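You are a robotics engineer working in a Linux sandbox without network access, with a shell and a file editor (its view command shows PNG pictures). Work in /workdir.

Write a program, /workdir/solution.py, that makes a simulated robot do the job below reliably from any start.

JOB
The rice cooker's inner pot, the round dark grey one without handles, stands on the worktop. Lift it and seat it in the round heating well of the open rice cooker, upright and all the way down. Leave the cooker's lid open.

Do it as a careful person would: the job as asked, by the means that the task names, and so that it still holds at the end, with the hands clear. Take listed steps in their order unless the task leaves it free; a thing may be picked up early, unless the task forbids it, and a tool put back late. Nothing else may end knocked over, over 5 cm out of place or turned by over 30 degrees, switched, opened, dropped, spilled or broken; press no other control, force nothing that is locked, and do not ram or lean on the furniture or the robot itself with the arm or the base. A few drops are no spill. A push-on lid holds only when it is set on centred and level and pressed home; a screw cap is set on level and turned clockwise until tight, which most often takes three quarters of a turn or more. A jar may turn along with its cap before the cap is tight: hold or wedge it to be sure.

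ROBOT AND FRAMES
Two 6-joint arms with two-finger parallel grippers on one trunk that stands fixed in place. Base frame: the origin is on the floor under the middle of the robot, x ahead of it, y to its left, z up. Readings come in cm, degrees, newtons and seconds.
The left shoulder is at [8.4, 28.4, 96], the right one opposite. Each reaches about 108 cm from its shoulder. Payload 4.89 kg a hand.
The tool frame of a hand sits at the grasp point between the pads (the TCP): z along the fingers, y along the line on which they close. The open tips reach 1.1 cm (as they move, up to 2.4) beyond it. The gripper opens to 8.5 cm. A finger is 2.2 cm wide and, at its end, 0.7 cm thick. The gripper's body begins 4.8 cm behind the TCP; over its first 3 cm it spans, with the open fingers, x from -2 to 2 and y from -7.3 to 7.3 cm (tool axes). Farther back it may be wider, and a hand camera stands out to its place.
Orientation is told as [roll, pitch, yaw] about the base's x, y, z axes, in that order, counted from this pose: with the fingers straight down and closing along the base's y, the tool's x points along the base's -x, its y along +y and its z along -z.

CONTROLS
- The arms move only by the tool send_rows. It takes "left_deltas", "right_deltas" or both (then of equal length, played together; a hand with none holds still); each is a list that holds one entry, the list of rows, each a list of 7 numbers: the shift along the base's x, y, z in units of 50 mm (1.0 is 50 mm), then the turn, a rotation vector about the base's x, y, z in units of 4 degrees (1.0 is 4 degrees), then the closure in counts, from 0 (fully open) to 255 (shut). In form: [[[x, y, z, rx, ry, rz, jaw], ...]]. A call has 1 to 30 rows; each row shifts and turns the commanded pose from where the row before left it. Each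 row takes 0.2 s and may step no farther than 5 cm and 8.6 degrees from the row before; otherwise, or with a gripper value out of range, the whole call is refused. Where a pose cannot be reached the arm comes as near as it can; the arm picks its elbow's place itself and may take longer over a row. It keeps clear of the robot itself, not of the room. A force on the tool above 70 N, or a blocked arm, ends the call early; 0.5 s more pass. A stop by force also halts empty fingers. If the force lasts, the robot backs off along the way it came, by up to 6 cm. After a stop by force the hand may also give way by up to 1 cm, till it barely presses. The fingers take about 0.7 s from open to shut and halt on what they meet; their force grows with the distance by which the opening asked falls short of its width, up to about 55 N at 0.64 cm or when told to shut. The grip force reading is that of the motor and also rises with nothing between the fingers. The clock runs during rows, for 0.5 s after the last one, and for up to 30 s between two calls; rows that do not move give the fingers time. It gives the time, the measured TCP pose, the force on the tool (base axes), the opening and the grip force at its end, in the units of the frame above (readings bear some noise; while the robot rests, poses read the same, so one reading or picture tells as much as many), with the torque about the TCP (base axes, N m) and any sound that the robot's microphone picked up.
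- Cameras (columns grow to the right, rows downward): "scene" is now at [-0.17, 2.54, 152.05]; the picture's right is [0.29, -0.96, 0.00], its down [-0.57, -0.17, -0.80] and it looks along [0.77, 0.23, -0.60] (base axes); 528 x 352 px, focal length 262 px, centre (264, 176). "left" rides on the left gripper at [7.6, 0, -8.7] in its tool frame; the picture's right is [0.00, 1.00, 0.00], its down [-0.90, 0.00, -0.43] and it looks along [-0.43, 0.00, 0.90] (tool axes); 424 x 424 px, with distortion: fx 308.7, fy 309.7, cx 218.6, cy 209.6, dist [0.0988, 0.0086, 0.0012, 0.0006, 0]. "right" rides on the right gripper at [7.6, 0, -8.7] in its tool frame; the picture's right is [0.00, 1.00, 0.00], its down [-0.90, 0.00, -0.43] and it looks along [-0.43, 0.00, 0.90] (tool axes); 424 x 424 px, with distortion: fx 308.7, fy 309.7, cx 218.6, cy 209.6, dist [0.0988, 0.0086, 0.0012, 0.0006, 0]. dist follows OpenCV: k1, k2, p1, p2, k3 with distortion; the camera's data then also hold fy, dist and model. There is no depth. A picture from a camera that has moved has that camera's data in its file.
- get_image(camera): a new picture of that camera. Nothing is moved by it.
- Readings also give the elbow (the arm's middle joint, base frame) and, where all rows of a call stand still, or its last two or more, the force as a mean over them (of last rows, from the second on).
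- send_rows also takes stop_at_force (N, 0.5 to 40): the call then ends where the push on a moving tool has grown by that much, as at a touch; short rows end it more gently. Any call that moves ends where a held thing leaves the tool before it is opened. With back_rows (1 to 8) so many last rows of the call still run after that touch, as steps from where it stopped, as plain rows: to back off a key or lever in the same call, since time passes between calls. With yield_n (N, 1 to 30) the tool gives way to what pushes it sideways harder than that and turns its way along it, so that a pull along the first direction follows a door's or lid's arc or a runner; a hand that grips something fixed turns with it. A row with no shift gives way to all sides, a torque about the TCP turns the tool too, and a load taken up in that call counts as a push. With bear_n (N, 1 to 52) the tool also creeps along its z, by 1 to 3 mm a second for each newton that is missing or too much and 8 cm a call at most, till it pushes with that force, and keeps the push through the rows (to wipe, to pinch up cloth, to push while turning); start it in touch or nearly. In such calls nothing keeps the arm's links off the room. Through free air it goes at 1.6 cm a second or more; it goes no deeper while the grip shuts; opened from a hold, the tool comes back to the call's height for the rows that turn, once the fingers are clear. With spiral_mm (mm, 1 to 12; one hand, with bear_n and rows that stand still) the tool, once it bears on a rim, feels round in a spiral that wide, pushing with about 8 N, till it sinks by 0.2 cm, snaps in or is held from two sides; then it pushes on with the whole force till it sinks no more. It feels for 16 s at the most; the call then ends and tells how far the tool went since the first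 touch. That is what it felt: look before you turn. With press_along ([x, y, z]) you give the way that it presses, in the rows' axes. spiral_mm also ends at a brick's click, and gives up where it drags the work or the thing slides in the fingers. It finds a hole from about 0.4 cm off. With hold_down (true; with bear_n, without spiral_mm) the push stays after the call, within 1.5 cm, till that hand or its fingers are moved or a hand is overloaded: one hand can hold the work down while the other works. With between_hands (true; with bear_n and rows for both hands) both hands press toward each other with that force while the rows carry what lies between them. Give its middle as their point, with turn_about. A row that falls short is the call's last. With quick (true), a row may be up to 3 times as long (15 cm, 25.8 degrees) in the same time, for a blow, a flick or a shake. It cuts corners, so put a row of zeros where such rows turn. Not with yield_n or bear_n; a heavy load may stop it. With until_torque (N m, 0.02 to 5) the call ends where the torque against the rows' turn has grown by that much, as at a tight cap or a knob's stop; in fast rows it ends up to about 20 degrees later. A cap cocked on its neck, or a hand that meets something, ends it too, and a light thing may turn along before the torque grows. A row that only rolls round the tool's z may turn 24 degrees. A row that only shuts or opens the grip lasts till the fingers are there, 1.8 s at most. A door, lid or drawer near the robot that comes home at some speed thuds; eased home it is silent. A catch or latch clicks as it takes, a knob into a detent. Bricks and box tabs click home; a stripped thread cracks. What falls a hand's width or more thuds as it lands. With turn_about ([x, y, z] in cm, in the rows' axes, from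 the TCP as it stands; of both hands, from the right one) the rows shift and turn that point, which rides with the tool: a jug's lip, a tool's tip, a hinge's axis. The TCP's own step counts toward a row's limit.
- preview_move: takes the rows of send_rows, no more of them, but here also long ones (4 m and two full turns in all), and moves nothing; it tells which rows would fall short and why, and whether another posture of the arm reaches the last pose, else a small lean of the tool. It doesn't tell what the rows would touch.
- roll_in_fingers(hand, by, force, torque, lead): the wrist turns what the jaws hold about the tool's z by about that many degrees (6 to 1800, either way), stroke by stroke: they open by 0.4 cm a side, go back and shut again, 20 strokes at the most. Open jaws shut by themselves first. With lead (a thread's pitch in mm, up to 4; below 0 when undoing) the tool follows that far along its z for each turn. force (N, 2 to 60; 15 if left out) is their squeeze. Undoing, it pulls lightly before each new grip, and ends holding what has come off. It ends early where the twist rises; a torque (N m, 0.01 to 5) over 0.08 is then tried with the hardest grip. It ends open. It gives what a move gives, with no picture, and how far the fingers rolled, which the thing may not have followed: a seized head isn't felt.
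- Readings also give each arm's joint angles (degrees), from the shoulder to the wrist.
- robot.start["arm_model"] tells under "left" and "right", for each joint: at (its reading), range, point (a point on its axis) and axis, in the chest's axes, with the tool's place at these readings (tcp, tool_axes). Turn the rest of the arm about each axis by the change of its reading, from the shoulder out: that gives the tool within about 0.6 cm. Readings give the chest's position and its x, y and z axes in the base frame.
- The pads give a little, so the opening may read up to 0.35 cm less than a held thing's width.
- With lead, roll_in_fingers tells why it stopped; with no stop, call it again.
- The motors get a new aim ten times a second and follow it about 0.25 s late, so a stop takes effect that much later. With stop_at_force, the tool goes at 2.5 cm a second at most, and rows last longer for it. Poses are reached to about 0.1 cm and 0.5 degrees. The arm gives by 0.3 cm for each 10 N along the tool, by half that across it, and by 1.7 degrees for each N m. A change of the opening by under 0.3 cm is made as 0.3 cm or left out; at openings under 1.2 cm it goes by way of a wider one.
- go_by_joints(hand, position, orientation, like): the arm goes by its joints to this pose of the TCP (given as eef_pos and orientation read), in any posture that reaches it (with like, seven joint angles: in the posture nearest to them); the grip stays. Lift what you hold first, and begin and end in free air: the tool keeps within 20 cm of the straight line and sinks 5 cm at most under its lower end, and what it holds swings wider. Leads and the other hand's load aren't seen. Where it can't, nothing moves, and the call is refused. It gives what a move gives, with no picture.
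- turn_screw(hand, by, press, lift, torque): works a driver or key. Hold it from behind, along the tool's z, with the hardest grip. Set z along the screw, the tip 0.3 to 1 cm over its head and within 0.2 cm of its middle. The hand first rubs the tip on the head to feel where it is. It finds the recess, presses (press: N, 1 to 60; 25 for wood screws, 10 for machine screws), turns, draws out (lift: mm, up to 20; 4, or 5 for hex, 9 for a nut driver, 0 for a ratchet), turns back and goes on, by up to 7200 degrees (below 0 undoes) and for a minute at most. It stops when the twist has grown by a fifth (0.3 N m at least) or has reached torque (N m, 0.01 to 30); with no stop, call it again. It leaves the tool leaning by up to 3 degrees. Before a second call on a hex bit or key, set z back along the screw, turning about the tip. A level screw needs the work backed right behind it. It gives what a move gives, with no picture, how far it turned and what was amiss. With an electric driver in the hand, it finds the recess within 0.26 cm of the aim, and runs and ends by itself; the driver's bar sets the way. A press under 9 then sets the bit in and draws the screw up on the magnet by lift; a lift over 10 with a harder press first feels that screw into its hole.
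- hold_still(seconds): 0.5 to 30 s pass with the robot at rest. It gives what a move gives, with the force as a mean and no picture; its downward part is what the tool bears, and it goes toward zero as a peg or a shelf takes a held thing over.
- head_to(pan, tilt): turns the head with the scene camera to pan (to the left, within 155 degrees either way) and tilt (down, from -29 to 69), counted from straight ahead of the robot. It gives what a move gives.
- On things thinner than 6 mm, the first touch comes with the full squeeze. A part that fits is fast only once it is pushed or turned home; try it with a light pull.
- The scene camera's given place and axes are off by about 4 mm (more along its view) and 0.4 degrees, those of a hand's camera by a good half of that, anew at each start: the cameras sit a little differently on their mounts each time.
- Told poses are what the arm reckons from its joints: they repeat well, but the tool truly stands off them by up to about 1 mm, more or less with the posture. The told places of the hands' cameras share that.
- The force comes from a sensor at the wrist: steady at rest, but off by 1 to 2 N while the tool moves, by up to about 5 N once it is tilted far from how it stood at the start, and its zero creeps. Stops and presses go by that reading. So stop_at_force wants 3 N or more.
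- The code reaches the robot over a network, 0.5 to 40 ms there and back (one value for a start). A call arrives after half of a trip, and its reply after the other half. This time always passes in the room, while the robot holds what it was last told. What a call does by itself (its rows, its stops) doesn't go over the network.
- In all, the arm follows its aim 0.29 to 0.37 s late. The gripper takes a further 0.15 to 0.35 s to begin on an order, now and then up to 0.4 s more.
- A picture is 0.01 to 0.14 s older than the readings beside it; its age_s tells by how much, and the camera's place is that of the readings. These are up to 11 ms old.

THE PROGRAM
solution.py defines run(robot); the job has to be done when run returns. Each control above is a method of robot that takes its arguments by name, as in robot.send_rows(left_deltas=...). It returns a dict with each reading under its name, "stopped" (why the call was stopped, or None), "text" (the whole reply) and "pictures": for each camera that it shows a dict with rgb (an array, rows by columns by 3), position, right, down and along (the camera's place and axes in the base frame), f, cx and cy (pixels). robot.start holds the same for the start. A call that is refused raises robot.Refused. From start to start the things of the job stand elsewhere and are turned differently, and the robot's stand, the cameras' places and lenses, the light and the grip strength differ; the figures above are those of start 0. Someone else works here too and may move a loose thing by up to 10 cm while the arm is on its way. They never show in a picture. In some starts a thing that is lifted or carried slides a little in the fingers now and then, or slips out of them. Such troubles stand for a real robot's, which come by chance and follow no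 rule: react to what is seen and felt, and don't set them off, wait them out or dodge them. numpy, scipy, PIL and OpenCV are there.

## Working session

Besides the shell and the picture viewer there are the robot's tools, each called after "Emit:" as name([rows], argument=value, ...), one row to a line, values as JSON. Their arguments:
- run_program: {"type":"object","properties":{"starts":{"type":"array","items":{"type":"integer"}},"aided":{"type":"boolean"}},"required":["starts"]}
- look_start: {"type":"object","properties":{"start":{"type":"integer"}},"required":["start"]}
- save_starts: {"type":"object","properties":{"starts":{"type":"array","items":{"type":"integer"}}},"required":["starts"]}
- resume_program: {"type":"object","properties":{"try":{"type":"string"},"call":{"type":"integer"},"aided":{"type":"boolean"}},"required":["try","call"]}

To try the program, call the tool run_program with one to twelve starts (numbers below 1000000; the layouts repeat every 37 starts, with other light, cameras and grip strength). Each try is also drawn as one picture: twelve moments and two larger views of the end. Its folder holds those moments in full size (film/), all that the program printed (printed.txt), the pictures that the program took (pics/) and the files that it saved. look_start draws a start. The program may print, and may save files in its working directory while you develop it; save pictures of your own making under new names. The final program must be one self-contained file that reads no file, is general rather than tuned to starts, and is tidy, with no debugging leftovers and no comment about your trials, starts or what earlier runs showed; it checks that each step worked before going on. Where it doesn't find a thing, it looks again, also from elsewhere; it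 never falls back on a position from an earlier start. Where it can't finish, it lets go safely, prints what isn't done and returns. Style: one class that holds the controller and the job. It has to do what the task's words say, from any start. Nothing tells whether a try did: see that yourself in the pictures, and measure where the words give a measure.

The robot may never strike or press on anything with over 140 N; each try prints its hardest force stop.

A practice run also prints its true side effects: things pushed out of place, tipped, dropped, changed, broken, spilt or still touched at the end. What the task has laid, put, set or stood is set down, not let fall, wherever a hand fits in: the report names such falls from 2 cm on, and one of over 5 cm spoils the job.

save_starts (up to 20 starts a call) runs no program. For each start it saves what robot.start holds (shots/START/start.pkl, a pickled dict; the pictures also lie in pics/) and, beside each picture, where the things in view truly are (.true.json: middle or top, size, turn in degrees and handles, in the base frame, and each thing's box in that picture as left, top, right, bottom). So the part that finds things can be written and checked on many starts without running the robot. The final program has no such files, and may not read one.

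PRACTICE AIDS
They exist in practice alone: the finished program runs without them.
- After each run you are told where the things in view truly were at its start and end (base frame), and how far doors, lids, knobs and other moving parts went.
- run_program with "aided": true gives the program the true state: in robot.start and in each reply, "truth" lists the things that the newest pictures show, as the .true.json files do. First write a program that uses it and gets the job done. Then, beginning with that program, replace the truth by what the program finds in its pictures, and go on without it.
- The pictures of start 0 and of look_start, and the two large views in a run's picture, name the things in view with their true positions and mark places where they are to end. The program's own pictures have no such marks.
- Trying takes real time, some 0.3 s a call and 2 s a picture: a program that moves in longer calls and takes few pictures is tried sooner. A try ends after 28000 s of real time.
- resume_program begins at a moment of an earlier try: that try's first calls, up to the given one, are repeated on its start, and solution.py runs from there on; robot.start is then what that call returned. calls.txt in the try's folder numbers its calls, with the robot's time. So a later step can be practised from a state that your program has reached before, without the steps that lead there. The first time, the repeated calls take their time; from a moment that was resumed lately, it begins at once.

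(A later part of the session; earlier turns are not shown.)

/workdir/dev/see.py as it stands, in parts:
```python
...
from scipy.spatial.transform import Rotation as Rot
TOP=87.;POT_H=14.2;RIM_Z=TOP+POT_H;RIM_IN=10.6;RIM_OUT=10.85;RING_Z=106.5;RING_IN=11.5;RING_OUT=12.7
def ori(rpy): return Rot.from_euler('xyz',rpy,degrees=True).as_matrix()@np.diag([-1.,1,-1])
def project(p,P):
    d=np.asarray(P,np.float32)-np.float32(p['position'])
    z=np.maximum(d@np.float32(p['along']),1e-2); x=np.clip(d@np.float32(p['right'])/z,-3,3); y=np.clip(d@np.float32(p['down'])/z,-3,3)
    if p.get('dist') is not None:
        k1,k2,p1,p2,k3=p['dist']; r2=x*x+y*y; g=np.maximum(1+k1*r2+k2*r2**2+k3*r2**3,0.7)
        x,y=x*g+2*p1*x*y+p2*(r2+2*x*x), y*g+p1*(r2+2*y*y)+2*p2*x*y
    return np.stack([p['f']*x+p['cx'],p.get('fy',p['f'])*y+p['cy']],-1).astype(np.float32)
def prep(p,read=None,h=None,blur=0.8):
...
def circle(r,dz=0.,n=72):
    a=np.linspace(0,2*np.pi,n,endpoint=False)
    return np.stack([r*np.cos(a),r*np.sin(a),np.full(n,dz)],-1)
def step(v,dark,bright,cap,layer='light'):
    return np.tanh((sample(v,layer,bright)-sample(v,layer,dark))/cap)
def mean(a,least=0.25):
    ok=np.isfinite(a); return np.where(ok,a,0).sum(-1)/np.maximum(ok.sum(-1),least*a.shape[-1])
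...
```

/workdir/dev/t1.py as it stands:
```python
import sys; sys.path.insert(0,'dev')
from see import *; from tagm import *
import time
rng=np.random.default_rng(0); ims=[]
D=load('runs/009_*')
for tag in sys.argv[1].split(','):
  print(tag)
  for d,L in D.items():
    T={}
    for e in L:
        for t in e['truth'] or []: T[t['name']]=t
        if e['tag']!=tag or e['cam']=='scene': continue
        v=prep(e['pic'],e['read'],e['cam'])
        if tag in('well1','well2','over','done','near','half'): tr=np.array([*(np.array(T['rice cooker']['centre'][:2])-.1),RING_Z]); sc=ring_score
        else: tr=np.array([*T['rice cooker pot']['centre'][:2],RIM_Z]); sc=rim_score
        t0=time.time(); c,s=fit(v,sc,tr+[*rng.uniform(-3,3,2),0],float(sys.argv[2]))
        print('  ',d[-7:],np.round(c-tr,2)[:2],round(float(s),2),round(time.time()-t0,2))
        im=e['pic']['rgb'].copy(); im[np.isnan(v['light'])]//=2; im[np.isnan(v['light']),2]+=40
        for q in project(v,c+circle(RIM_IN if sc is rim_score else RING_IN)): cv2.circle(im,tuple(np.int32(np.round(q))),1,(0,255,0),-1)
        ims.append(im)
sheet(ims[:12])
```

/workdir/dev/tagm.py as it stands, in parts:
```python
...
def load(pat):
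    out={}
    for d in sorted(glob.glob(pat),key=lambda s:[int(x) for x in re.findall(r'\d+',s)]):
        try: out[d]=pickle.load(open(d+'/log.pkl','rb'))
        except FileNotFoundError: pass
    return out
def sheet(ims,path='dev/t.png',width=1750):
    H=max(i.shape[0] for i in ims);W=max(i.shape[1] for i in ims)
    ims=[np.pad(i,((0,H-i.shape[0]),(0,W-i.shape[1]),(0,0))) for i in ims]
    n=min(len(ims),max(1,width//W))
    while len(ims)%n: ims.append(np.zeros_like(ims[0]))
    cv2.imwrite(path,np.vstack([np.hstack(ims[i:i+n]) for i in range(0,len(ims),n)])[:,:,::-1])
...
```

```bash
cd /workdir; sed -i 's/RING_IN=11.5;RING_OUT=12.7/RING_IN=11.75;RING_OUT=13.05/' dev/see.py; python3 dev/t1.py well1,well2,over,done 6 | tr '\n' '|' | sed 's/|\([a-z]\)/\n\1/g; s/  */ /g; s/_\?start//g'; echo; cat > dev/t4.py <<'E'
import sys; sys.path.insert(0,'dev')
from see import *; from tagm import *
D=load('runs/009_*')
for d,L in D.items():
    T={}
    for e in L:
        for t in e['truth'] or []: T[t['name']]=t
        if e['tag'] in('shut','lift','high','near','over','half','down') and e['cam']!='scene':
            h=e['cam'];p=np.array(e['read'][h+'_eef_pos']);R=ori(e['read'][h+'_orientation']);t=T['rice cooker pot']
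            c=R.T@(np.array(t['centre'])-p)
            print(d[-7:],e['tag'],c.round(2),t['tilt'],np.round(np.array(t['foot_top_z'])-p[2],2),e['read'][h+'_finger_gap'],(R.T@e['read'][h+'_ft_torque']).round(2),e['read'][h+'_wrist_force'],[k for k in t if k not in('name','centre','size','yaw','tilt','foot_top_z','box')])
E
python3 dev/t4.py
```

```text
well1| 1 [-0.14 -0.08] 0.75 0.03| 2 [-0.29 -0.18] 0.74 0.02| 3 [ 0.04 -0.1 ] 0.62 0.02| 4 [ 0.18 -0.24] 0.73 0.02| 5 [ 0.42 -0.01] 0.75 0.02| 6 [-0.1 -0.06] 0.48 0.02| 7 [ 0.14 -0.22] 0.7 0.02| 8 [-0.04 -0.37] 0.33 0.02| 9 [0.48 0.17] 0.58 0.02| 10 [ 0.08 -0.26] 0.71 0.02| 11 [-0.01 -0.25] 0.73 0.02| 12 [-0.2 0. ] 0.73 0.02
well2| 1 [-0.15 -0.02] 0.83 0.02| 2 [-0.1 -0.19] 0.84 0.02| 3 [-0.13 0.06] 0.64 0.02| 4 [ 0.17 -0.17] 0.74 0.02| 5 [0.43 0.01] 0.81 0.02| 6 [-0.17 -0.06] 0.58 0.02| 7 [ 0.08 -0.24] 0.8 0.02| 8 [ 0.28 -0.15] 0.49 0.02| 9 [ 0.27 -0.03] 0.59 0.02| 10 [ 0.11 -0.29] 0.8 0.02| 11 [-0.07 -0.16] 0.73 0.02| 12 [-0.02 -0.04] 0.73 0.02
over| 1 [-0.22 0.26] 0.58 0.02| 2 [-0.08 0.04] 0.5 0.02| 3 [-0.16 0.21] 0.5 0.02| 4 [-0.36 -0.34] 0.44 0.02| 4 [-0.34 -0.28] 0.44 0.02| 5 [ 0.04 -0.31] 0.6 0.02| 6 [-0.25 0.31] 0.55 0.02| 7 [-0.3 -0.1] 0.46 0.02| 8 [-0.09 -0.17] 0.56 0.02| 9 [ 0.14 -0.01] 0.51 0.02| 10 [-0.23 -0.09] 0.68 0.02| 11 [-0.25 0.06] 0.54 0.02| 12 [-0.08 0.07] 0.5 0.02
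done| 1 [-0.16 -0.03] 0.83 0.02| 2 [-0.32 -0.11] 0.76 0.02| 3 [-0.13 -0.02] 0.65 0.02| 4 [-0.03 -0.3 ] 0.76 0.02| 5 [0.42 0.05] 0.8 0.02| 6 [-0.25 -0.05] 0.61 0.02| 7 [ 0.11 -0.23] 0.81 0.02| 8 [ 0.25 -0.21] 0.48 0.02| 9 [0.2 0.01] 0.61 0.02| 10 [ 0.01 -0.28] 0.79 0.02| 11 [-0.03 -0.16] 0.73 0.02| 12 [-0.03 -0.06] 0.74 0.02|
_start1 shut [-0.58 10.56  7.62] 0 [-14.63  -0.43] 0.56 [-0.16 -0.12 -0.12] [0.2, 0.8, -0.1] []
_start1 lift [-0.6  10.49  7.79] 2 [-15.46  -0.26] 0.56 [0.36 0.09 0.01] [-0.1, -0.4, -4.1] []
_start1 high [-0.91 10.4   7.94] 2 [-15.52  -0.42] 0.52 [0.42 0.01 0.01] [0.5, -0.1, -4.6] []
_start1 near [-1.17 10.43  8.02] 2 [-15.67  -0.37] 0.43 [0.29 0.17 0.01] [-0.3, -0.9, -3.7] []
_start1 over [-1.22 10.35  8.  ] 2 [-15.75  -0.45] 0.43 [ 0.35  0.13 -0.01] [0.1, -0.7, -3.6] []
_start1 half [-1.5  10.24  8.06] 2 [-15.75  -0.45] 0.32 [ 0.29  0.17 -0.01] [-0.4, -0.8, -3.1] []
_start1 down [-1.48 10.26  8.09] 2 [-15.75  -0.45] 0.32 [0.26 0.19 0.  ] [0.9, -0.8, -1.5] []
_start2 shut [ 1.22 10.45  7.66] 0 [-14.68  -0.48] 0.29 [-0.19 -0.24 -0.06] [0.2, 0.7, -0.7] []
_start2 lift [ 1.27 10.23  7.94] 2 [-15.63  -0.33] 0.29 [ 0.27 -0.06  0.02] [-0.2, 0.2, -4.1] []
_start2 high [ 1.18 10.22  7.91] 2 [-15.37  -0.37] 0.29 [ 0.3  -0.08  0.  ] [-0.1, 0.3, -3.9] []
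_start2 near [ 1.18 10.21  7.97] 2 [-15.44  -0.34] 0.29 [ 0.34 -0.04 -0.01] [0.1, -0.1, -3.7] []
_start2 over [ 1.24 10.26  7.9 ] 2 [-15.51  -0.41] 0.29 [ 0.36 -0.05  0.  ] [0.3, 0.1, -4.3] []
_start2 half [ 1.19 10.18  7.94] 2 [-15.56  -0.36] 0.29 [ 0.35 -0.1   0.01] [0.1, 0.4, -3.3] []
_start2 down [ 1.26 10.19  7.92] 2 [-15.57  -0.37] 0.29 [ 0.33 -0.17 -0.01] [0.5, 0.9, -2.1] []
_start3 shut [ 1.17 10.44  7.65] 0 [-14.68  -0.48] 0.29 [-0.23 -0.11  0.02] [-0.7, 0.0, 0.1] []
_start3 lift [ 1.12 10.25  7.91] 2 [-15.52  -0.32] 0.29 [0.32 0.04 0.  ] [-0.5, -0.1, -3.6] []
_start3 high [ 1.12 10.24  7.85] 2 [-15.58  -0.28] 0.29 [0.35 0.02 0.01] [-0.2, -0.2, -3.8] []
_start3 near [ 1.12 10.34  7.89] 2 [-15.36  -0.36] 0.29 [ 0.3   0.05 -0.01] [-0.3, -0.4, -3.6] []
_start3 over [ 1.15 10.28  7.85] 2 [-15.47  -0.37] 0.29 [ 0.29 -0.06 -0.01] [-0.3, 0.2, -3.5] []
_start3 half [ 1.14 10.28  7.9 ] 2 [-15.42  -0.32] 0.29 [ 0.3  -0.05  0.  ] [-0.4, 0.2, -3.3] []
_start3 down [ 1.17 10.27  7.93] 2 [-15.43  -0.33] 0.29 [ 0.31 -0.    0.01] [0.6, 0.3, -2.2] []
_start4 shut [-1.39 10.48  7.6 ] 0 [-14.64  -0.44] 0.39 [-0.2   0.03 -0.02] [-1.2, 0.3, -0.8] []
_start4 lift [-1.29 10.37  7.78] 2 [-15.47  -0.27] 0.39 [0.31 0.02 0.01] [-0.2, 0.2, -4.2] []
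_start4 high [-1.28 10.37  7.8 ] 2 [-15.33  -0.33] 0.39 [0.28 0.05 0.03] [-0.6, 0.3, -4.0] []
_start4 near [-1.31 10.35  7.83] 2 [-15.32  -0.32] 0.39 [ 0.21  0.02 -0.01] [-1.0, 0.2, -3.7] []
_start4 over [-1.29 10.4   7.76] 1 [-15.06  -0.36] 0.39 [ 0.36  0.06 -0.  ] [0.0, -0.1, -4.3] []
_start4 over [-1.31 10.41  7.83] 1 [-15.13  -0.33] 0.39 [ 0.34  0.01 -0.  ] [-0.2, 0.2, -3.6] []
_start4 half [-1.32 10.4   7.77] 1 [-14.79  -0.29] 0.39 [ 0.1   0.03 -0.15] [0.9, 1.1, -2.5] []
_start4 down [-1.27 10.46  7.73] 1 [-14.83  -0.23] 0.39 [ 0.14  0.05 -0.15] [0.8, 1.8, -1.3] []
_start5 shut [ 0.11 10.64  7.59] 0 [-14.63  -0.43] 0.59 [-0.14  0.   -0.06] [-0.1, 0.4, -0.7] []
_start5 lift [ 0.04 10.57  7.82] 2 [-15.63  -0.23] 0.59 [ 0.49 -0.02  0.01] [0.9, -0.2, -4.4] []
_start5 high [ 0.1  10.49  7.82] 1 [-15.28  -0.28] 0.59 [ 0.39 -0.04  0.01] [0.3, 0.1, -3.8] []
_start5 near [ 0.05 10.51  7.9 ] 1 [-15.24  -0.34] 0.59 [ 0.27  0.01 -0.01] [-0.6, -0.2, -4.0] []
_start5 over [ 0.04 10.46  7.85] 2 [-15.31  -0.31] 0.59 [0.31 0.15 0.  ] [-0.2, -1.2, -3.8] []
_start5 half [ 0.03 10.5   7.87] 2 [-15.52  -0.22] 0.59 [ 0.36  0.03 -0.  ] [0.0, -0.3, -3.3] []
_start5 down [ 0.04 10.47  7.89] 2 [-15.54  -0.24] 0.59 [ 0.38  0.05 -0.  ] [0.6, 0.2, -2.3] []
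_start6 shut [-1.64 10.45  7.64] 0 [-14.67  -0.47] 0.29 [-0.16  0.01  0.01] [0.0, 0.1, 0.2] []
_start6 lift [-1.65 10.34  7.86] 2 [-15.41  -0.41] 0.29 [ 0.39 -0.02  0.03] [0.5, 0.3, -4.6] []
_start6 high [-1.64 10.23  7.87] 2 [-15.23  -0.33] 0.29 [ 0.36  0.05 -0.  ] [-0.1, -0.1, -3.9] []
_start6 near [-1.6  10.28  7.82] 2 [-15.5  -0.3] 0.29 [0.29 0.01 0.01] [-0.4, 0.2, -3.5] []
_start6 over [-1.57 10.27  7.9 ] 2 [-15.26  -0.36] 0.29 [ 0.4  -0.   -0.03] [0.4, 0.4, -3.7] []
_start6 half [-1.64 10.29  7.83] 2 [-15.33  -0.33] 0.29 [ 0.46  0.12 -0.03] [0.7, -0.3, -3.2] []
_start6 down [-1.63 10.22  7.85] 2 [-15.23  -0.33] 0.29 [ 0.36  0.02 -0.  ] [1.4, -0.1, -3.6] []
_start7 shut [ 1.65 10.45  7.67] 0 [-14.68  -0.48] 0.36 [-0.02  0.15 -0.03] [-0.1, -0.2, 0.5] []
_start7 lift [ 1.45 10.34  7.86] 2 [-15.42  -0.32] 0.36 [ 0.35 -0.04  0.04] [0.3, -0.1, -3.7] []
_start7 high [ 1.52 10.37  7.91] 2 [-15.43  -0.33] 0.36 [ 0.36 -0.04  0.03] [0.1, 0.1, -3.4] []
_start7 near [ 1.45 10.32  7.85] 1 [-15.29  -0.39] 0.36 [ 0.32 -0.    0.04] [0.0, -0.3, -3.3] []
_start7 over [ 1.43 10.34  7.84] 2 [-15.32  -0.32] 0.36 [0.42 0.04 0.02] [0.6, -0.5, -3.4] []
_start7 half [ 1.49 10.32  7.84] 2 [-15.46  -0.36] 0.36 [ 0.41 -0.06  0.01] [0.5, 0.1, -3.1] []
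_start7 down [ 1.43 10.37  7.9 ] 2 [-15.4  -0.3] 0.36 [ 0.42 -0.06  0.02] [0.7, 0.1, -1.6] []
_start8 shut [-0.41 10.41  7.63] 0 [-14.64  -0.44] 0.28 [-0.14 -0.02 -0.11] [0.3, 1.1, -0.1] []
_start8 lift [-0.42 10.3   7.85] 2 [-15.71  -0.21] 0.28 [ 0.41 -0.05  0.02] [0.7, 0.2, -4.4] []
_start8 high [-0.52 10.3   7.85] 1 [-15.16  -0.36] 0.28 [ 0.43 -0.08  0.01] [0.8, 0.3, -4.2] []
_start8 near [-0.48 10.22  7.78] 2 [-15.4  -0.3] 0.28 [ 0.33  0.08 -0.  ] [0.0, -0.5, -3.9] []
_start8 over [-0.47 10.32  7.88] 2 [-15.4  -0.3] 0.28 [0.38 0.2  0.01] [0.3, -1.2, -4.0] []
_start8 half [-0.48 10.32  7.8 ] 2 [-15.4  -0.3] 0.28 [ 0.49  0.05 -0.01] [1.0, -0.2, -3.8] []
_start8 down [-0.52 10.25  7.87] 2 [-15.39  -0.29] 0.28 [ 0.45 -0.06 -0.  ] [1.2, 0.8, -2.5] []
_start9 shut [-1.5  10.3   7.64] 0 [-14.64  -0.44] 0.29 [-0.2   0.02 -0.06] [0.2, 0.1, 0.1] []
_start9 lift [-1.54 10.22  7.85] 2 [-15.53  -0.23] 0.29 [0.35 0.06 0.01] [0.0, 0.0, -3.5] []
_start9 high [-1.51 10.28  7.86] 2 [-15.35  -0.35] 0.29 [0.32 0.08 0.02] [-0.2, 0.0, -4.0] []
_start9 near [-1.45 10.21  8.19] 2 [-16.01  -0.51] 0.29 [ 0.25  0.13 -0.02] [-0.6, -0.5, -3.0] []
_start9 over [-1.42 10.17  8.59] 3 [-16.51  -0.71] 0.29 [ 0.27  0.11 -0.01] [-0.4, -0.5, -3.3] []
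_start9 half [-1.35 10.15  8.59] 3 [-16.5  -0.7] 0.29 [ 0.33  0.1  -0.02] [-0.1, -0.4, -2.3] []
_start9 down [-1.37 10.13  8.51] 3 [-16.53  -0.63] 0.29 [ 0.33  0.08 -0.02] [0.7, -0.6, -1.1] []
start10 shut [-1.48 10.49  7.59] 0 [-14.63  -0.43] 0.39 [-0.12 -0.08  0.13] [-0.3, 0.2, -0.5] []
start10 lift [-1.39 10.38  7.75] 2 [-15.46  -0.26] 0.39 [0.43 0.05 0.01] [0.4, -0.2, -4.5] []
start10 high [-1.4  10.35  7.84] 1 [-15.17  -0.27] 0.39 [0.46 0.06 0.02] [0.5, -0.4, -4.8] []
start10 near [-1.35 10.33  7.81] 2 [-15.43  -0.23] 0.39 [0.42 0.05 0.01] [0.5, 0.1, -4.0] []
start10 over [-1.37 10.4   7.86] 2 [-15.37  -0.27] 0.39 [0.3  0.1  0.01] [-0.2, -0.3, -4.2] []
start10 half [-1.43 10.43  7.76] 2 [-15.25  -0.35] 0.39 [ 0.38  0.06 -0.02] [0.1, 0.0, -3.6] []
start10 down [-1.38 10.41  7.85] 1 [-15.18  -0.28] 0.39 [0.4  0.11 0.05] [3.7, 0.0, -2.5] []
start11 shut [ 0.93 10.57  7.6 ] 0 [-14.65  -0.35] 0.53 [-0.28 -0.05 -0.01] [-0.7, 0.7, 0.2] []
start11 lift [ 0.92 10.4   7.78] 2 [-15.71  -0.21] 0.53 [ 0.35 -0.02  0.02] [-0.1, -0.1, -3.4] []
start11 high [ 0.91 10.4   7.83] 2 [-15.45  -0.25] 0.53 [ 0.37 -0.05  0.01] [0.1, -0.1, -3.7] []
start11 near [ 0.93 10.39  7.86] 2 [-15.3  -0.3] 0.53 [0.35 0.04 0.  ] [-0.1, -0.4, -3.2] []
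start11 over [ 0.95 10.49  7.83] 2 [-15.27  -0.27] 0.53 [ 0.34 -0.03  0.01] [-0.1, -0.1, -3.5] []
start11 half [ 0.92 10.45  7.81] 2 [-15.56  -0.26] 0.53 [ 0.31 -0.04  0.01] [-0.3, 0.0, -3.3] []
start11 down [ 0.9  10.46  7.84] 2 [-15.56  -0.26] 0.53 [ 0.28 -0.02  0.04] [2.7, 0.3, -3.2] []
start12 shut [-0.09 10.46  7.65] 0 [-14.68  -0.48] 0.28 [-0.15  0.29 -0.13] [-0.9, -0.9, 0.2] []
start12 lift [-0.14 10.32  7.88] 2 [-15.69  -0.29] 0.28 [0.49 0.05 0.01] [0.7, -0.8, -3.4] []
start12 high [-0.13 10.26  7.92] 2 [-15.4  -0.3] 0.28 [ 0.38  0.06 -0.01] [0.1, -0.4, -4.6] []
start12 near [-0.13 10.31  7.86] 2 [-15.41  -0.31] 0.28 [ 0.36  0.18 -0.  ] [0.2, -1.2, -3.7] []
start12 over [-0.15 10.31  7.92] 2 [-15.56  -0.26] 0.28 [0.41 0.12 0.  ] [0.5, -0.8, -3.1] []
start12 half [-0.1  10.31  7.88] 2 [-15.46  -0.26] 0.28 [ 0.46  0.07 -0.03] [0.7, -0.3, -3.1] []
start12 down [-0.14 10.29  7.91] 2 [-15.49  -0.29] 0.28 [ 0.38  0.11 -0.02] [1.0, -0.9, -0.7] []
```

```bash
cd /workdir; cat >> dev/see.py <<'E'
WALL=10.6
def held_frames(X):
    # X: swing, sag, roll (deg), depth, side (cm)  -> rim centre, axes in tool frame
    M=Rot.from_euler('ZXY',X[:,:3],degrees=True).as_matrix()
    c=M[:,:,1]*WALL+np.stack([0*X[:,0],X[:,4],X[:,3]],-1)
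    return c,M
def arc(r,dz,a0=98,a1=175,n=48):
    a=np.radians(np.linspace(a0,a1,n)); return np.stack([r*np.cos(a+np.pi/2),r*np.sin(a+np.pi/2),np.full(n,dz)],-1)
def held_score(v,p,R,X,w,foot=None):
    c,M=held_frames(X); c=p+c@R.T; M=R@M
    W=lambda P:c[:,None]+np.einsum('nij,kj->nki',M,P)
    s=mean(step(v,W(arc(RIM_IN-w,0,85,178)),W(arc(RIM_IN+w,0,85,178)),0.4),0.5)
    if foot is not None:
        r,dz,k=foot
        s=s+k*mean(np.abs(step(v,W(arc(r-2*w,dz,85,150)),W(arc(r+2*w,dz,85,150)),0.25)),0.5)
    return s
def cem(f,m,sd,stages,n=1500,seed=0):
    rng=np.random.default_rng(seed); m=np.array(m,float); C=np.diag(np.square(sd))
    for w in stages:
        X=rng.multivariate_normal(m,C,n); s=f(X,w); E=X[np.argsort(-s)[:n//15]]
        m=E.mean(0); C=1.5*np.cov(E.T)+1e-6*np.eye(len(m))
    return m,float(f(m[None],w)[0])
E
cat > dev/t5.py <<'E'
import sys; sys.path.insert(0,'dev')
from see import *; from tagm import *
D=load(sys.argv[1]); ims=[]; err=[]
foot=eval(sys.argv[2])
for d,L in D.items():
    T={}
    for e in L:
        for t in e['truth'] or []: T[t['name']]=t
        if e['tag'] in('high','over') and e['cam']!='scene':
            h=e['cam'];p=np.array(e['read'][h+'_eef_pos']);R=ori(e['read'][h+'_orientation']);t=T['rice cooker pot']
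            ct=R.T@(np.array(t['centre'])-p)
            v=prep(e['pic'],e['read'],h)
            m0=np.array([0,1.8,0,0.45,0]); sd=np.array([8,1.5,1,.35,.25])
            f=lambda X,w:held_score(v,p,R,X,w,foot)-0.01*(((X-m0)/sd)**2).sum(1)
            x,s=cem(f,m0,sd*1.3,[.5,.3,.2,.12,.1,.08,.08,.08])
            c,M=held_frames(x[None]); mid=c[0]+M[0][:,2]*7.1
            print(d[-7:],e['tag'],x.round(2),round(s,2),'err',(mid-ct).round(2),t['tilt']); err.append(mid-ct)
            if e['tag']=='over':
                im=e['pic']['rgb'].copy()
                for P in(arc(RIM_IN,0,85,178),)+((arc(foot[0],foot[1],85,150),) if foot else ()):
                    for q in project(v,p+(c[0]+P@M[0].T)@R.T): cv2.circle(im,tuple(np.int32(np.round(q))),0,(0,255,0),-1)
                ims.append(im)
print(np.mean(err,0).round(2),np.std(err,0).round(2)); sheet(ims[:12])
E
python3 dev/t5.py 'runs/009_*' None;  python3 dev/t5.py 'runs/009_*' '(10.2,13.2,0.0)' | tail -1
```

```text
_start1 high [-0.    1.8   0.    0.45 -0.  ] -0.0 err [ 0.91 -0.02 -0.06] 2
_start1 over [-0.    1.8   0.    0.45 -0.  ] -0.0 err [ 1.22  0.03 -0.12] 2
_start2 high [-0.    1.8   0.    0.45 -0.  ] -0.0 err [-1.18  0.15 -0.03] 2
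_start2 over [-0.    1.8   0.    0.45 -0.  ] -0.0 err [-1.24  0.11 -0.02] 2
_start3 high [-0.    1.8   0.    0.45 -0.  ] -0.0 err [-1.12  0.13  0.03] 2
_start3 over [-0.    1.8   0.    0.45 -0.  ] -0.0 err [-1.15  0.09  0.03] 2
_start4 high [-0.    1.8   0.    0.45 -0.  ] -0.0 err [1.28 0.   0.08] 2
_start4 over [-0.    1.8   0.    0.45 -0.  ] -0.0 err [ 1.29 -0.03  0.12] 1
_start4 over [-0.    1.8   0.    0.45 -0.  ] -0.0 err [ 1.31 -0.04  0.05] 1
_start5 high [-0.    1.8   0.    0.45 -0.  ] -0.0 err [-0.1  -0.12  0.06] 1
_start5 over [-0.    1.8   0.    0.45 -0.  ] -0.0 err [-0.04 -0.09  0.03] 2
_start6 high [-0.    1.8   0.    0.45 -0.  ] -0.0 err [1.64 0.14 0.01] 2
_start6 over [-0.    1.8   0.    0.45 -0.  ] -0.0 err [ 1.57  0.1  -0.02] 2
_start7 high [-0.    1.8   0.    0.45 -0.  ] -0.0 err [-1.52  0.   -0.03] 2
_start7 over [-0.    1.8   0.    0.45 -0.  ] -0.0 err [-1.43  0.04  0.04] 2
_start8 high [-0.    1.8   0.    0.45 -0.  ] -0.0 err [0.52 0.08 0.03] 1
_start8 over [-0.    1.8   0.    0.45 -0.  ] -0.0 err [ 0.47  0.06 -0.  ] 2
_start9 high [-0.    1.8   0.    0.45 -0.  ] -0.0 err [1.51 0.09 0.02] 2
_start9 over [-0.    1.8   0.    0.45 -0.  ] -0.0 err [ 1.42  0.2  -0.71] 3
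start10 high [-0.    1.8   0.    0.45 -0.  ] -0.0 err [1.4  0.02 0.04] 1
start10 over [-0.    1.8   0.    0.45 -0.  ] -0.0 err [ 1.37 -0.03  0.02] 2
start11 high [-0.    1.8   0.    0.45 -0.  ] -0.0 err [-0.91 -0.03  0.05] 2
start11 over [-0.    1.8   0.    0.45 -0.  ] -0.0 err [-0.95 -0.12  0.05] 2
start12 high [-0.    1.8   0.    0.45 -0.  ] -0.0 err [ 0.13  0.11 -0.04] 2
start12 over [-0.    1.8   0.    0.45 -0.  ] -0.0 err [ 0.16  0.06 -0.04] 2
[ 0.26  0.04 -0.02] [1.11 0.08 0.15]
[ 0.26  0.04 -0.02] [1.11 0.08 0.15]
```

View /workdir/dev/t.png

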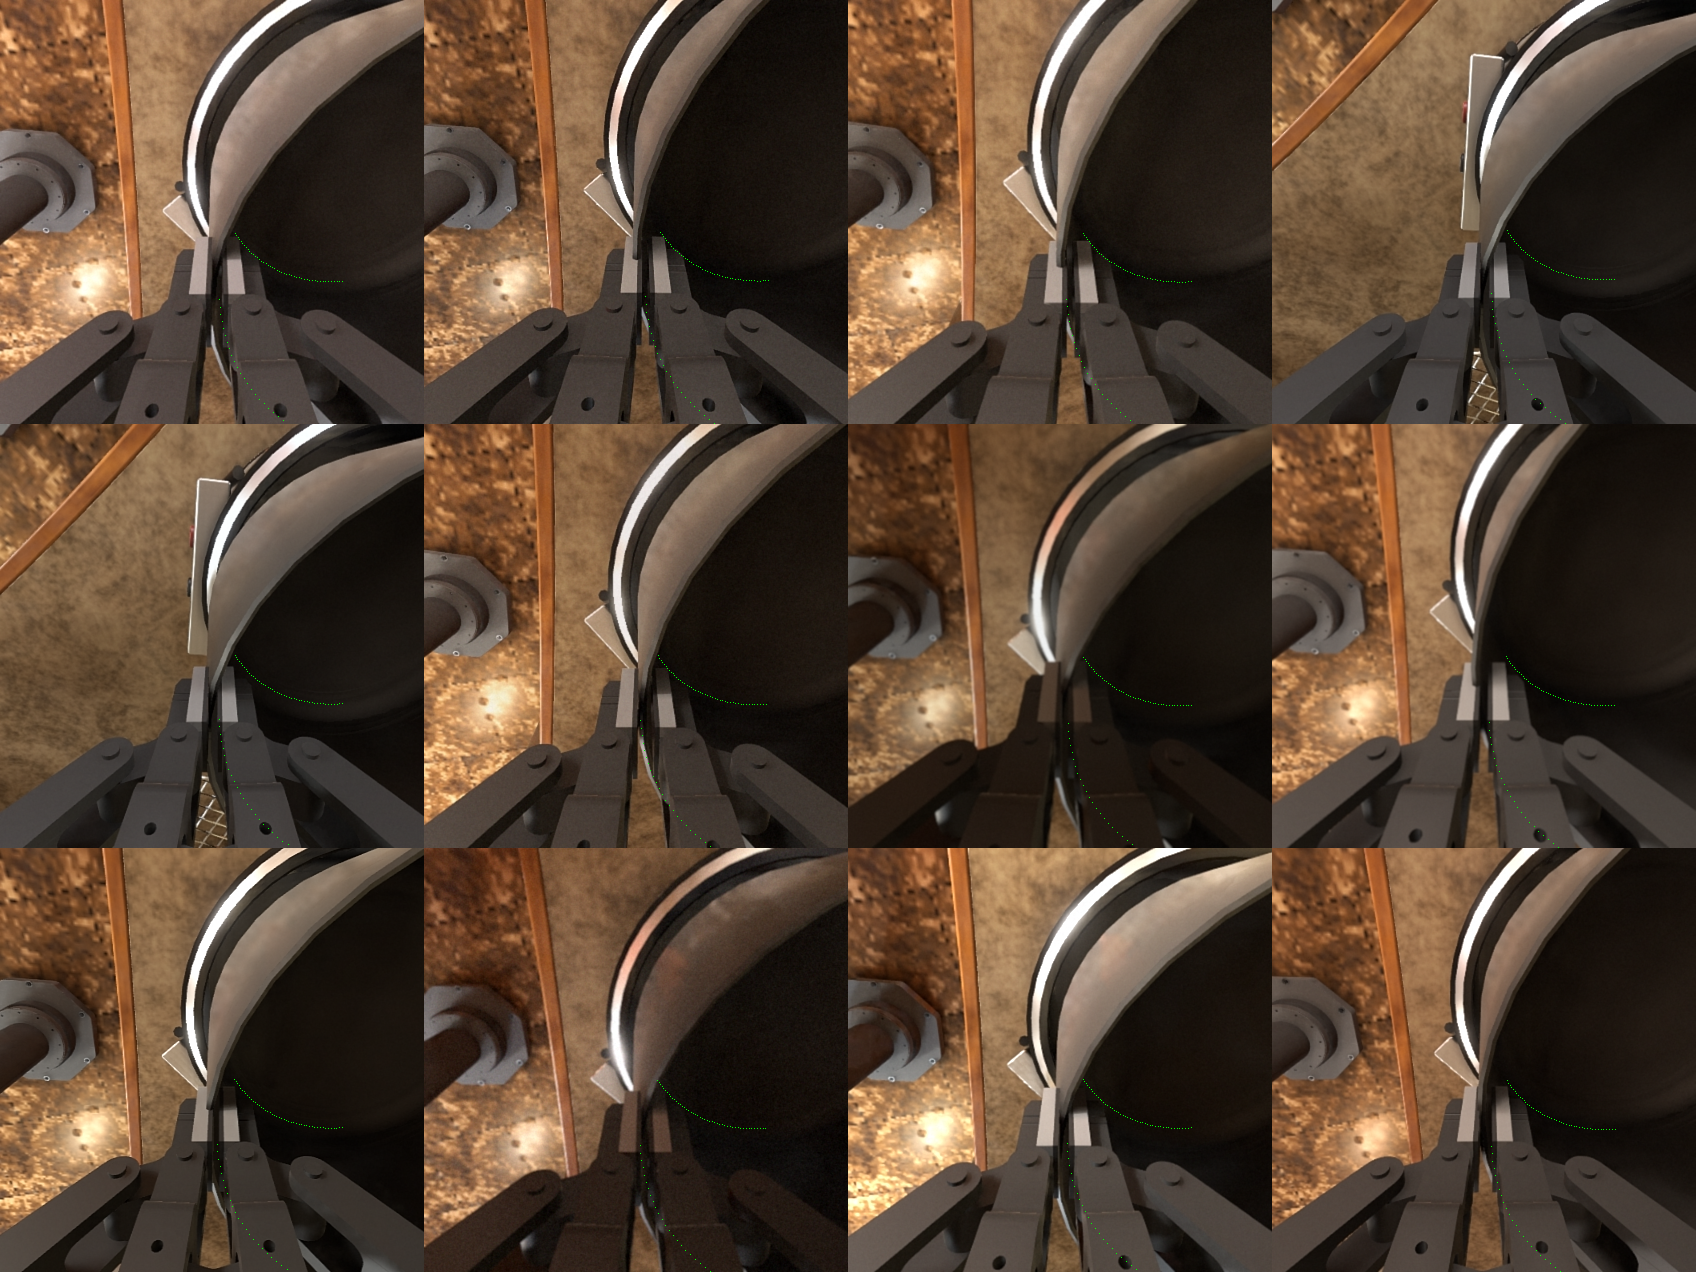

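```bash
cd /workdir; python3 - <<'E'
s=open('dev/see.py').read()
s=s.replace("r*np.cos(a+np.pi/2),r*np.sin(a+np.pi/2)","r*np.sin(a),-r*np.cos(a)").replace("0,85,178","0,8,65").replace("dz,85,150","dz,45,110")
open('dev/see.py','w').write(s)
s=open('dev/t5.py').read().replace("0,85,178","0,8,65").replace("85,150","45,110")
open('dev/t5.py','w').write(s)
E
python3 dev/t5.py 'runs/009_*' None;  python3 dev/t5.py 'runs/009_*' '(10.2,13.2,0.0)' | tail -1
```

```text
_start1 high [ 3.91  1.67  0.02  0.49 -0.22] 0.96 err [ 0.2  -0.25 -0.05] 2
_start1 over [ 5.12  1.67  0.03  0.43 -0.17] 0.98 err [ 0.29 -0.17 -0.16] 2
_start2 high [-6.6   1.71  0.05  0.39 -0.16] 0.96 err [ 0.02 -0.07 -0.11] 2
_start2 over [-6.77  1.74  0.04  0.39 -0.16] 0.97 err [-0.01 -0.11 -0.09] 2
_start3 high [-7.11  1.72  0.08  0.27 -0.03] 0.95 err [ 0.17  0.03 -0.17] 2
_start3 over [-7.02  1.78  0.03  0.34  0.03] 0.97 err [ 0.12  0.04 -0.08] 2
_start4 high [ 9.31  1.58  0.01  0.54 -0.26] 0.95 err [-0.4  -0.36  0.12] 2
_start4 over [ 8.92  1.61  0.03  0.53 -0.2 ] 0.97 err [-0.32 -0.33  0.17] 1
_start4 over [ 8.65  1.64  0.04  0.53 -0.2 ] 0.97 err [-0.25 -0.34  0.1 ] 1
_start5 high [0.7  1.65 0.09 0.32 0.1 ] 0.95 err [-0.21  0.   -0.09] 1
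_start5 over [0.92 1.78 0.03 0.34 0.15] 0.98 err [-0.21  0.05 -0.08] 2
_start6 high [ 6.52  1.59  0.12  0.42 -0.28] 0.8 err [ 0.47 -0.17 -0.06] 2
_start6 over [ 6.38  1.56  0.02  0.4  -0.15] 0.93 err [ 0.41 -0.08 -0.12] 2
_start7 high [-9.46  1.74  0.03  0.43 -0.29] 0.94 err [ 0.18 -0.42 -0.06] 2
_start7 over [-9.71  1.76  0.02  0.4  -0.18] 0.95 err [ 0.32 -0.29 -0.01] 2
_start8 high [ 3.11  1.66  0.11  0.62 -0.29] 0.94 err [-0.03 -0.21  0.17] 1
_start8 over [ 3.32  1.62 -0.    0.58 -0.27] 0.97 err [-0.14 -0.21  0.1 ] 2
_start9 high [ 8.27  1.7   0.07  0.22 -0.  ] 0.86 err [ 0.02 -0.01 -0.23] 2
_start9 over [ 8.57  1.51  0.16  0.37 -0.  ] 0.93 err [-0.11  0.12 -0.84] 3
start10 high [ 7.95  1.63  0.07  0.42 -0.15] 0.96 err [-0.03 -0.21 -0.03] 1
start10 over [ 7.79  1.68  0.03  0.48 -0.11] 0.98 err [-0.03 -0.22  0.03] 2
start11 high [-5.36  1.73 -0.01  0.5  -0.25] 0.96 err [ 0.06 -0.32  0.09] 2
start11 over [-5.16  1.75 -0.01  0.49 -0.2 ] 0.97 err [-0.02 -0.36  0.09] 2
start12 high [-0.21  1.66  0.01  0.48 -0.21] 0.96 err [ 0.17 -0.08 -0.04] 2
start12 over [ 0.16  1.73  0.    0.46 -0.1 ] 0.98 err [ 0.13 -0.03 -0.04] 2
[ 0.03 -0.16 -0.06] [0.22 0.15 0.19]
[ 0.03 -0.16 -0.06] [0.22 0.15 0.19]
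```

View /workdir/dev/t.png

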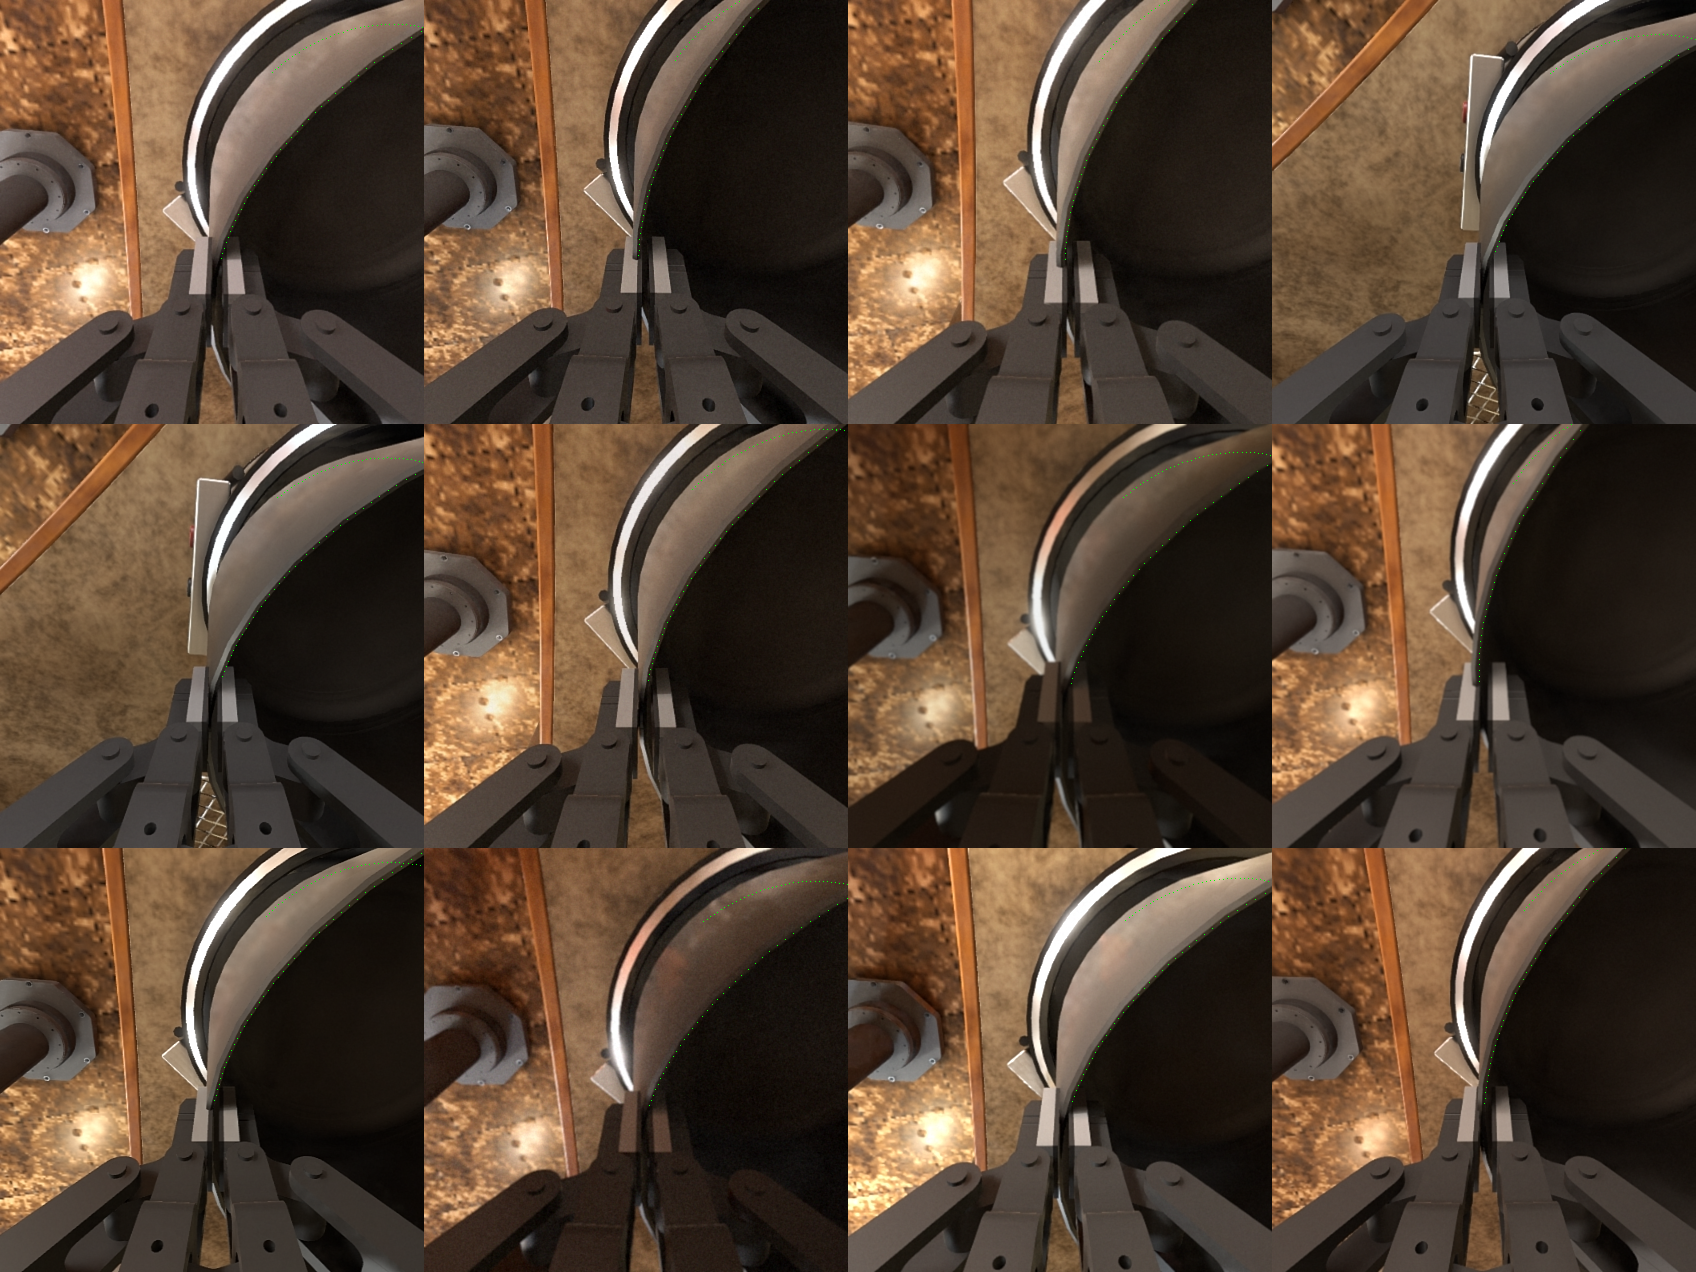

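```bash
cd /workdir; for f in '(10.5,13.2,0.6)' '(10.7,13.2,0.6)' '(10.8,12.8,0.6)' '(10.9,12.6,0.6)'; do echo $f; python3 dev/t5.py 'runs/009_*' $f | grep -v high | cut -c1-100; done; python3 - <<'E'
import pickle
d=pickle.load(open('/workdir/shots/0/start.pkl','rb'))
print(d['arm_model']['left']); print(d.keys()); print({k:v for k,v in d['pictures']['left'].items() if k!='rgb'});print({k:v for k,v in d['pictures']['scene'].items() if k!='rgb'})
E
```

```text
(10.5,13.2,0.6)
_start1 over [ 3.85  0.76  1.61  0.29 -0.14] 1.54 err [ 0.71  0.01 -0.47] 2
_start2 over [-6.54  4.04 -0.5   0.44 -0.15] 1.42 err [-0.15 -0.39  0.38] 2
_start3 over [-7.27  4.03 -0.01  0.35  0.07] 1.38 err [ 0.12 -0.22  0.33] 2
_start4 over [ 7.57 -0.11  0.95  0.35 -0.17] 1.52 err [ 0.01 -0.04 -0.33] 1
_start4 over [ 7.48  0.34  0.76  0.38 -0.16] 1.52 err [ 0.03 -0.09 -0.28] 1
_start5 over [1.07 2.58 0.13 0.32 0.11] 1.54 err [-0.22 -0.09  0.05] 2
_start6 over [ 5.63  0.74  1.26  0.28 -0.16] 1.45 err [ 0.69  0.04 -0.39] 2
_start7 over [-9.3   3.55 -1.05  0.49 -0.19] 1.4 err [ 0.08 -0.5   0.39] 2
_start8 over [ 2.88  1.07  0.73  0.49 -0.26] 1.55 err [ 0.03 -0.12 -0.09] 2
_start9 over [ 6.95  0.57  2.4   0.04 -0.07] 1.44 err [ 0.44  0.25 -1.35] 3
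start10 over [ 6.36  0.06  1.42  0.24 -0.1 ] 1.51 err [ 0.37  0.05 -0.51] 2
start11 over [-5.12  3.7  -0.71  0.5  -0.19] 1.46 err [-0.14 -0.6   0.44] 2
start12 over [ 0.13  3.09 -0.03  0.32 -0.13] 1.55 err [ 0.13 -0.24  0.06] 2
[ 0.01 -0.12 -0.13] [0.33 0.22 0.38]
(10.7,13.2,0.6)
_start1 over [ 4.25  0.48  1.13  0.36 -0.15] 1.55 err [ 0.57  0.03 -0.45] 2
_start2 over [-6.29  3.69 -1.13  0.51 -0.15] 1.41 err [-0.27 -0.34  0.38] 2
_start3 over [-6.93  3.69 -0.59  0.41  0.06] 1.38 err [-0.   -0.17  0.33] 2
_start4 over [ 7.85 -0.59  0.49  0.42 -0.16] 1.53 err [-0.11  0.02 -0.35] 1
_start4 over [ 7.74 -0.63  0.47  0.47 -0.15] 1.52 err [-0.07  0.02 -0.38] 1
_start5 over [ 1.31  2.56 -0.58  0.4   0.14] 1.51 err [-0.35 -0.06  0.12] 2
_start6 over [ 5.89  0.56  0.66  0.31 -0.15] 1.46 err [ 0.57  0.06 -0.39] 2
_start7 over [-9.1   3.25 -1.69  0.52 -0.2 ] 1.38 err [-0.03 -0.45  0.37] 2
_start8 over [ 3.15  0.68  0.16  0.53 -0.28] 1.56 err [-0.09 -0.1  -0.12] 2
_start9 over [ 7.26  0.18  1.91  0.2  -0.01] 1.46 err [ 0.32  0.34 -1.26] 3
start10 over [ 6.76 -0.21  0.91  0.3  -0.1 ] 1.53 err [ 0.23  0.06 -0.5 ] 2
start11 over [-4.84  3.4  -1.2   0.54 -0.19] 1.46 err [-0.24 -0.55  0.43] 2
start12 over [ 0.5   2.78 -0.59  0.45 -0.12] 1.54 err [-0.01 -0.19  0.13] 2
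[-0.04 -0.1  -0.12] [0.3  0.21 0.38]
(10.8,12.8,0.6)
_start1 over [ 4.54  0.73  0.78  0.39 -0.16] 1.56 err [ 0.48 -0.02 -0.38] 2
_start2 over [-6.13  3.17 -1.24  0.54 -0.17] 1.39 err [-0.3  -0.28  0.32] 2
_start3 over [-6.73  3.23 -0.64  0.4   0.04] 1.37 err [-0.03 -0.12  0.24] 2
_start4 over [ 7.96 -0.13 -0.01  0.44 -0.15] 1.54 err [-0.18 -0.04 -0.24] 1
_start4 over [ 7.84 -0.15 -0.04  0.45 -0.15] 1.54 err [-0.14 -0.05 -0.31] 1
_start5 over [ 1.64  2.45 -0.94  0.29  0.07] 1.51 err [-0.45 -0.12 -0.01] 2
_start6 over [ 6.1   0.62  0.39  0.34 -0.16] 1.46 err [ 0.5   0.04 -0.34] 2
_start7 over [-8.67  2.79 -1.73  0.55 -0.24] 1.36 err [-0.1  -0.42  0.31] 2
_start8 over [ 3.29  0.87 -0.37  0.5  -0.28] 1.56 err [-0.18 -0.13 -0.12] 2
_start9 over [7.49 0.55 1.56 0.26 0.01] 1.49 err [ 0.24  0.3  -1.13] 3
start10 over [ 6.95 -0.21  0.62  0.35 -0.09] 1.53 err [ 0.16  0.06 -0.44] 2
start11 over [-4.5   2.99 -1.32  0.54 -0.23] 1.45 err [-0.31 -0.53  0.35] 2
start12 over [ 0.91  2.59 -0.83  0.55 -0.14] 1.52 err [-0.11 -0.19  0.2 ] 2
[-0.1  -0.12 -0.09] [0.3  0.2  0.32]
(10.9,12.6,0.6)
_start1 over [ 4.72  0.83  0.43  0.41 -0.16] 1.57 err [ 0.4  -0.04 -0.34] 2
_start2 over [-5.91  3.28 -1.6   0.56 -0.18] 1.38 err [-0.39 -0.29  0.36] 2
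_start3 over [-6.5   3.28 -0.97  0.45  0.03] 1.36 err [-0.12 -0.13  0.29] 2
_start4 over [ 8.54 -0.46  0.06  0.52 -0.18] 1.55 err [-0.28 -0.05 -0.22] 1
_start4 over [ 8.37 -0.37 -0.03  0.51 -0.19] 1.53 err [-0.24 -0.07 -0.28] 1
_start5 over [ 1.95  2.55 -1.21  0.45  0.08] 1.48 err [-0.54 -0.13  0.17] 2
_start6 over [ 6.29  0.49  0.07  0.37 -0.16] 1.46 err [ 0.42  0.05 -0.34] 2
_start7 over [-8.43  2.83 -2.14  0.55 -0.26] 1.34 err [-0.2  -0.43  0.33] 2
_start8 over [ 3.58  0.98 -0.6   0.63 -0.28] 1.56 err [-0.26 -0.14  0.03] 2
_start9 over [7.69 0.75 1.23 0.27 0.01] 1.5 err [ 0.16  0.27 -1.08] 3
start10 over [ 7.16 -0.03  0.3   0.37 -0.1 ] 1.55 err [ 0.09  0.02 -0.39] 2
start11 over [-4.33  3.08 -1.7   0.58 -0.24] 1.43 err [-0.39 -0.54  0.41] 2
start12 over [ 1.08  2.64 -1.21  0.63 -0.12] 1.52 err [-0.19 -0.17  0.28] 2
[-0.17 -0.12 -0.06] [0.3  0.2  0.33]
{'at': [-9.85, -11.06, 0.0, 100.05, 88.95, 90.05, -9.9], 'range': [[-170.0, 170.0], [-95.0, 112.0], [0.0, 0.0], [2.0, 164.0], [-66.0, 273.0], [-170.0, 170.0], [-175.0, 175.0]], 'point': [[6.0, 42.0, 0.0], [8.36, 28.4, 0.0], [8.36, 28.4, 0.0], [-1.91, 39.92, 41.71], [36.7, 46.62, 42.4], [38.88, 34.11, 42.4], [48.72, 35.82, 32.39]], 'axis': [[0.0, 0.0, -1.0], [-0.1711, 0.9853, 0.0], [0.0, 0.0, 0.0], [-0.1711, 0.9853, 0.0], [0.1711, -0.9853, 0.0], [0.9853, 0.1711, -0.0007], [0.0008, -0.0007, 1.0]], 'slides': [False, False, False, False, False, False, False], 'tcp': [48.71, 35.83, 18.19], 'tool_axes': [[-1.0, 0.0009, 0.0008], [0.0009, 1.0, 0.0007], [-0.0008, 0.0007, -1.0]]}
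dict_keys(['stopped', 'text', 't', 'left_eef_pos', 'left_orientation', 'left_wrist_force', 'left_ft_torque', 'left_finger_gap', 'left_grasp_force', 'left_joint angles', 'left_elbow', 'right_eef_pos', 'right_orientation', 'right_wrist_force', 'right_ft_torque', 'right_finger_gap', 'right_grasp_force', 'right_joint angles', 'right_elbow', 'chest position', 'chest axes', 'head pan, tilt', 'pictures', 'arm_model'])
{'position': array([ 41.06,  35.82, 122.86]), 'right': array([0.0014, 1.    , 0.0015]), 'down': array([ 0.903 , -0.0019,  0.4297]), 'along': array([ 4.297e-01,  7.000e-04, -9.030e-01]), 'f': 308.7, 'cx': 218.6, 'cy': 209.6, 'fy': 309.7, 'dist': array([0.0988, 0.0086, 0.0012, 0.0006, 0.    ]), 'model': 'radial', 'age_s': 0.042}
{'position': array([ -0.17,   2.54, 152.05]), 'right': array([ 0.2888, -0.9574,  0.    ]), 'down': array([-0.5728, -0.1728, -0.8013]), 'along': array([ 0.7671,  0.2314, -0.5983]), 'f': 262.2, 'cx': 264.0, 'cy': 176.0, 'age_s': 0.052}
```

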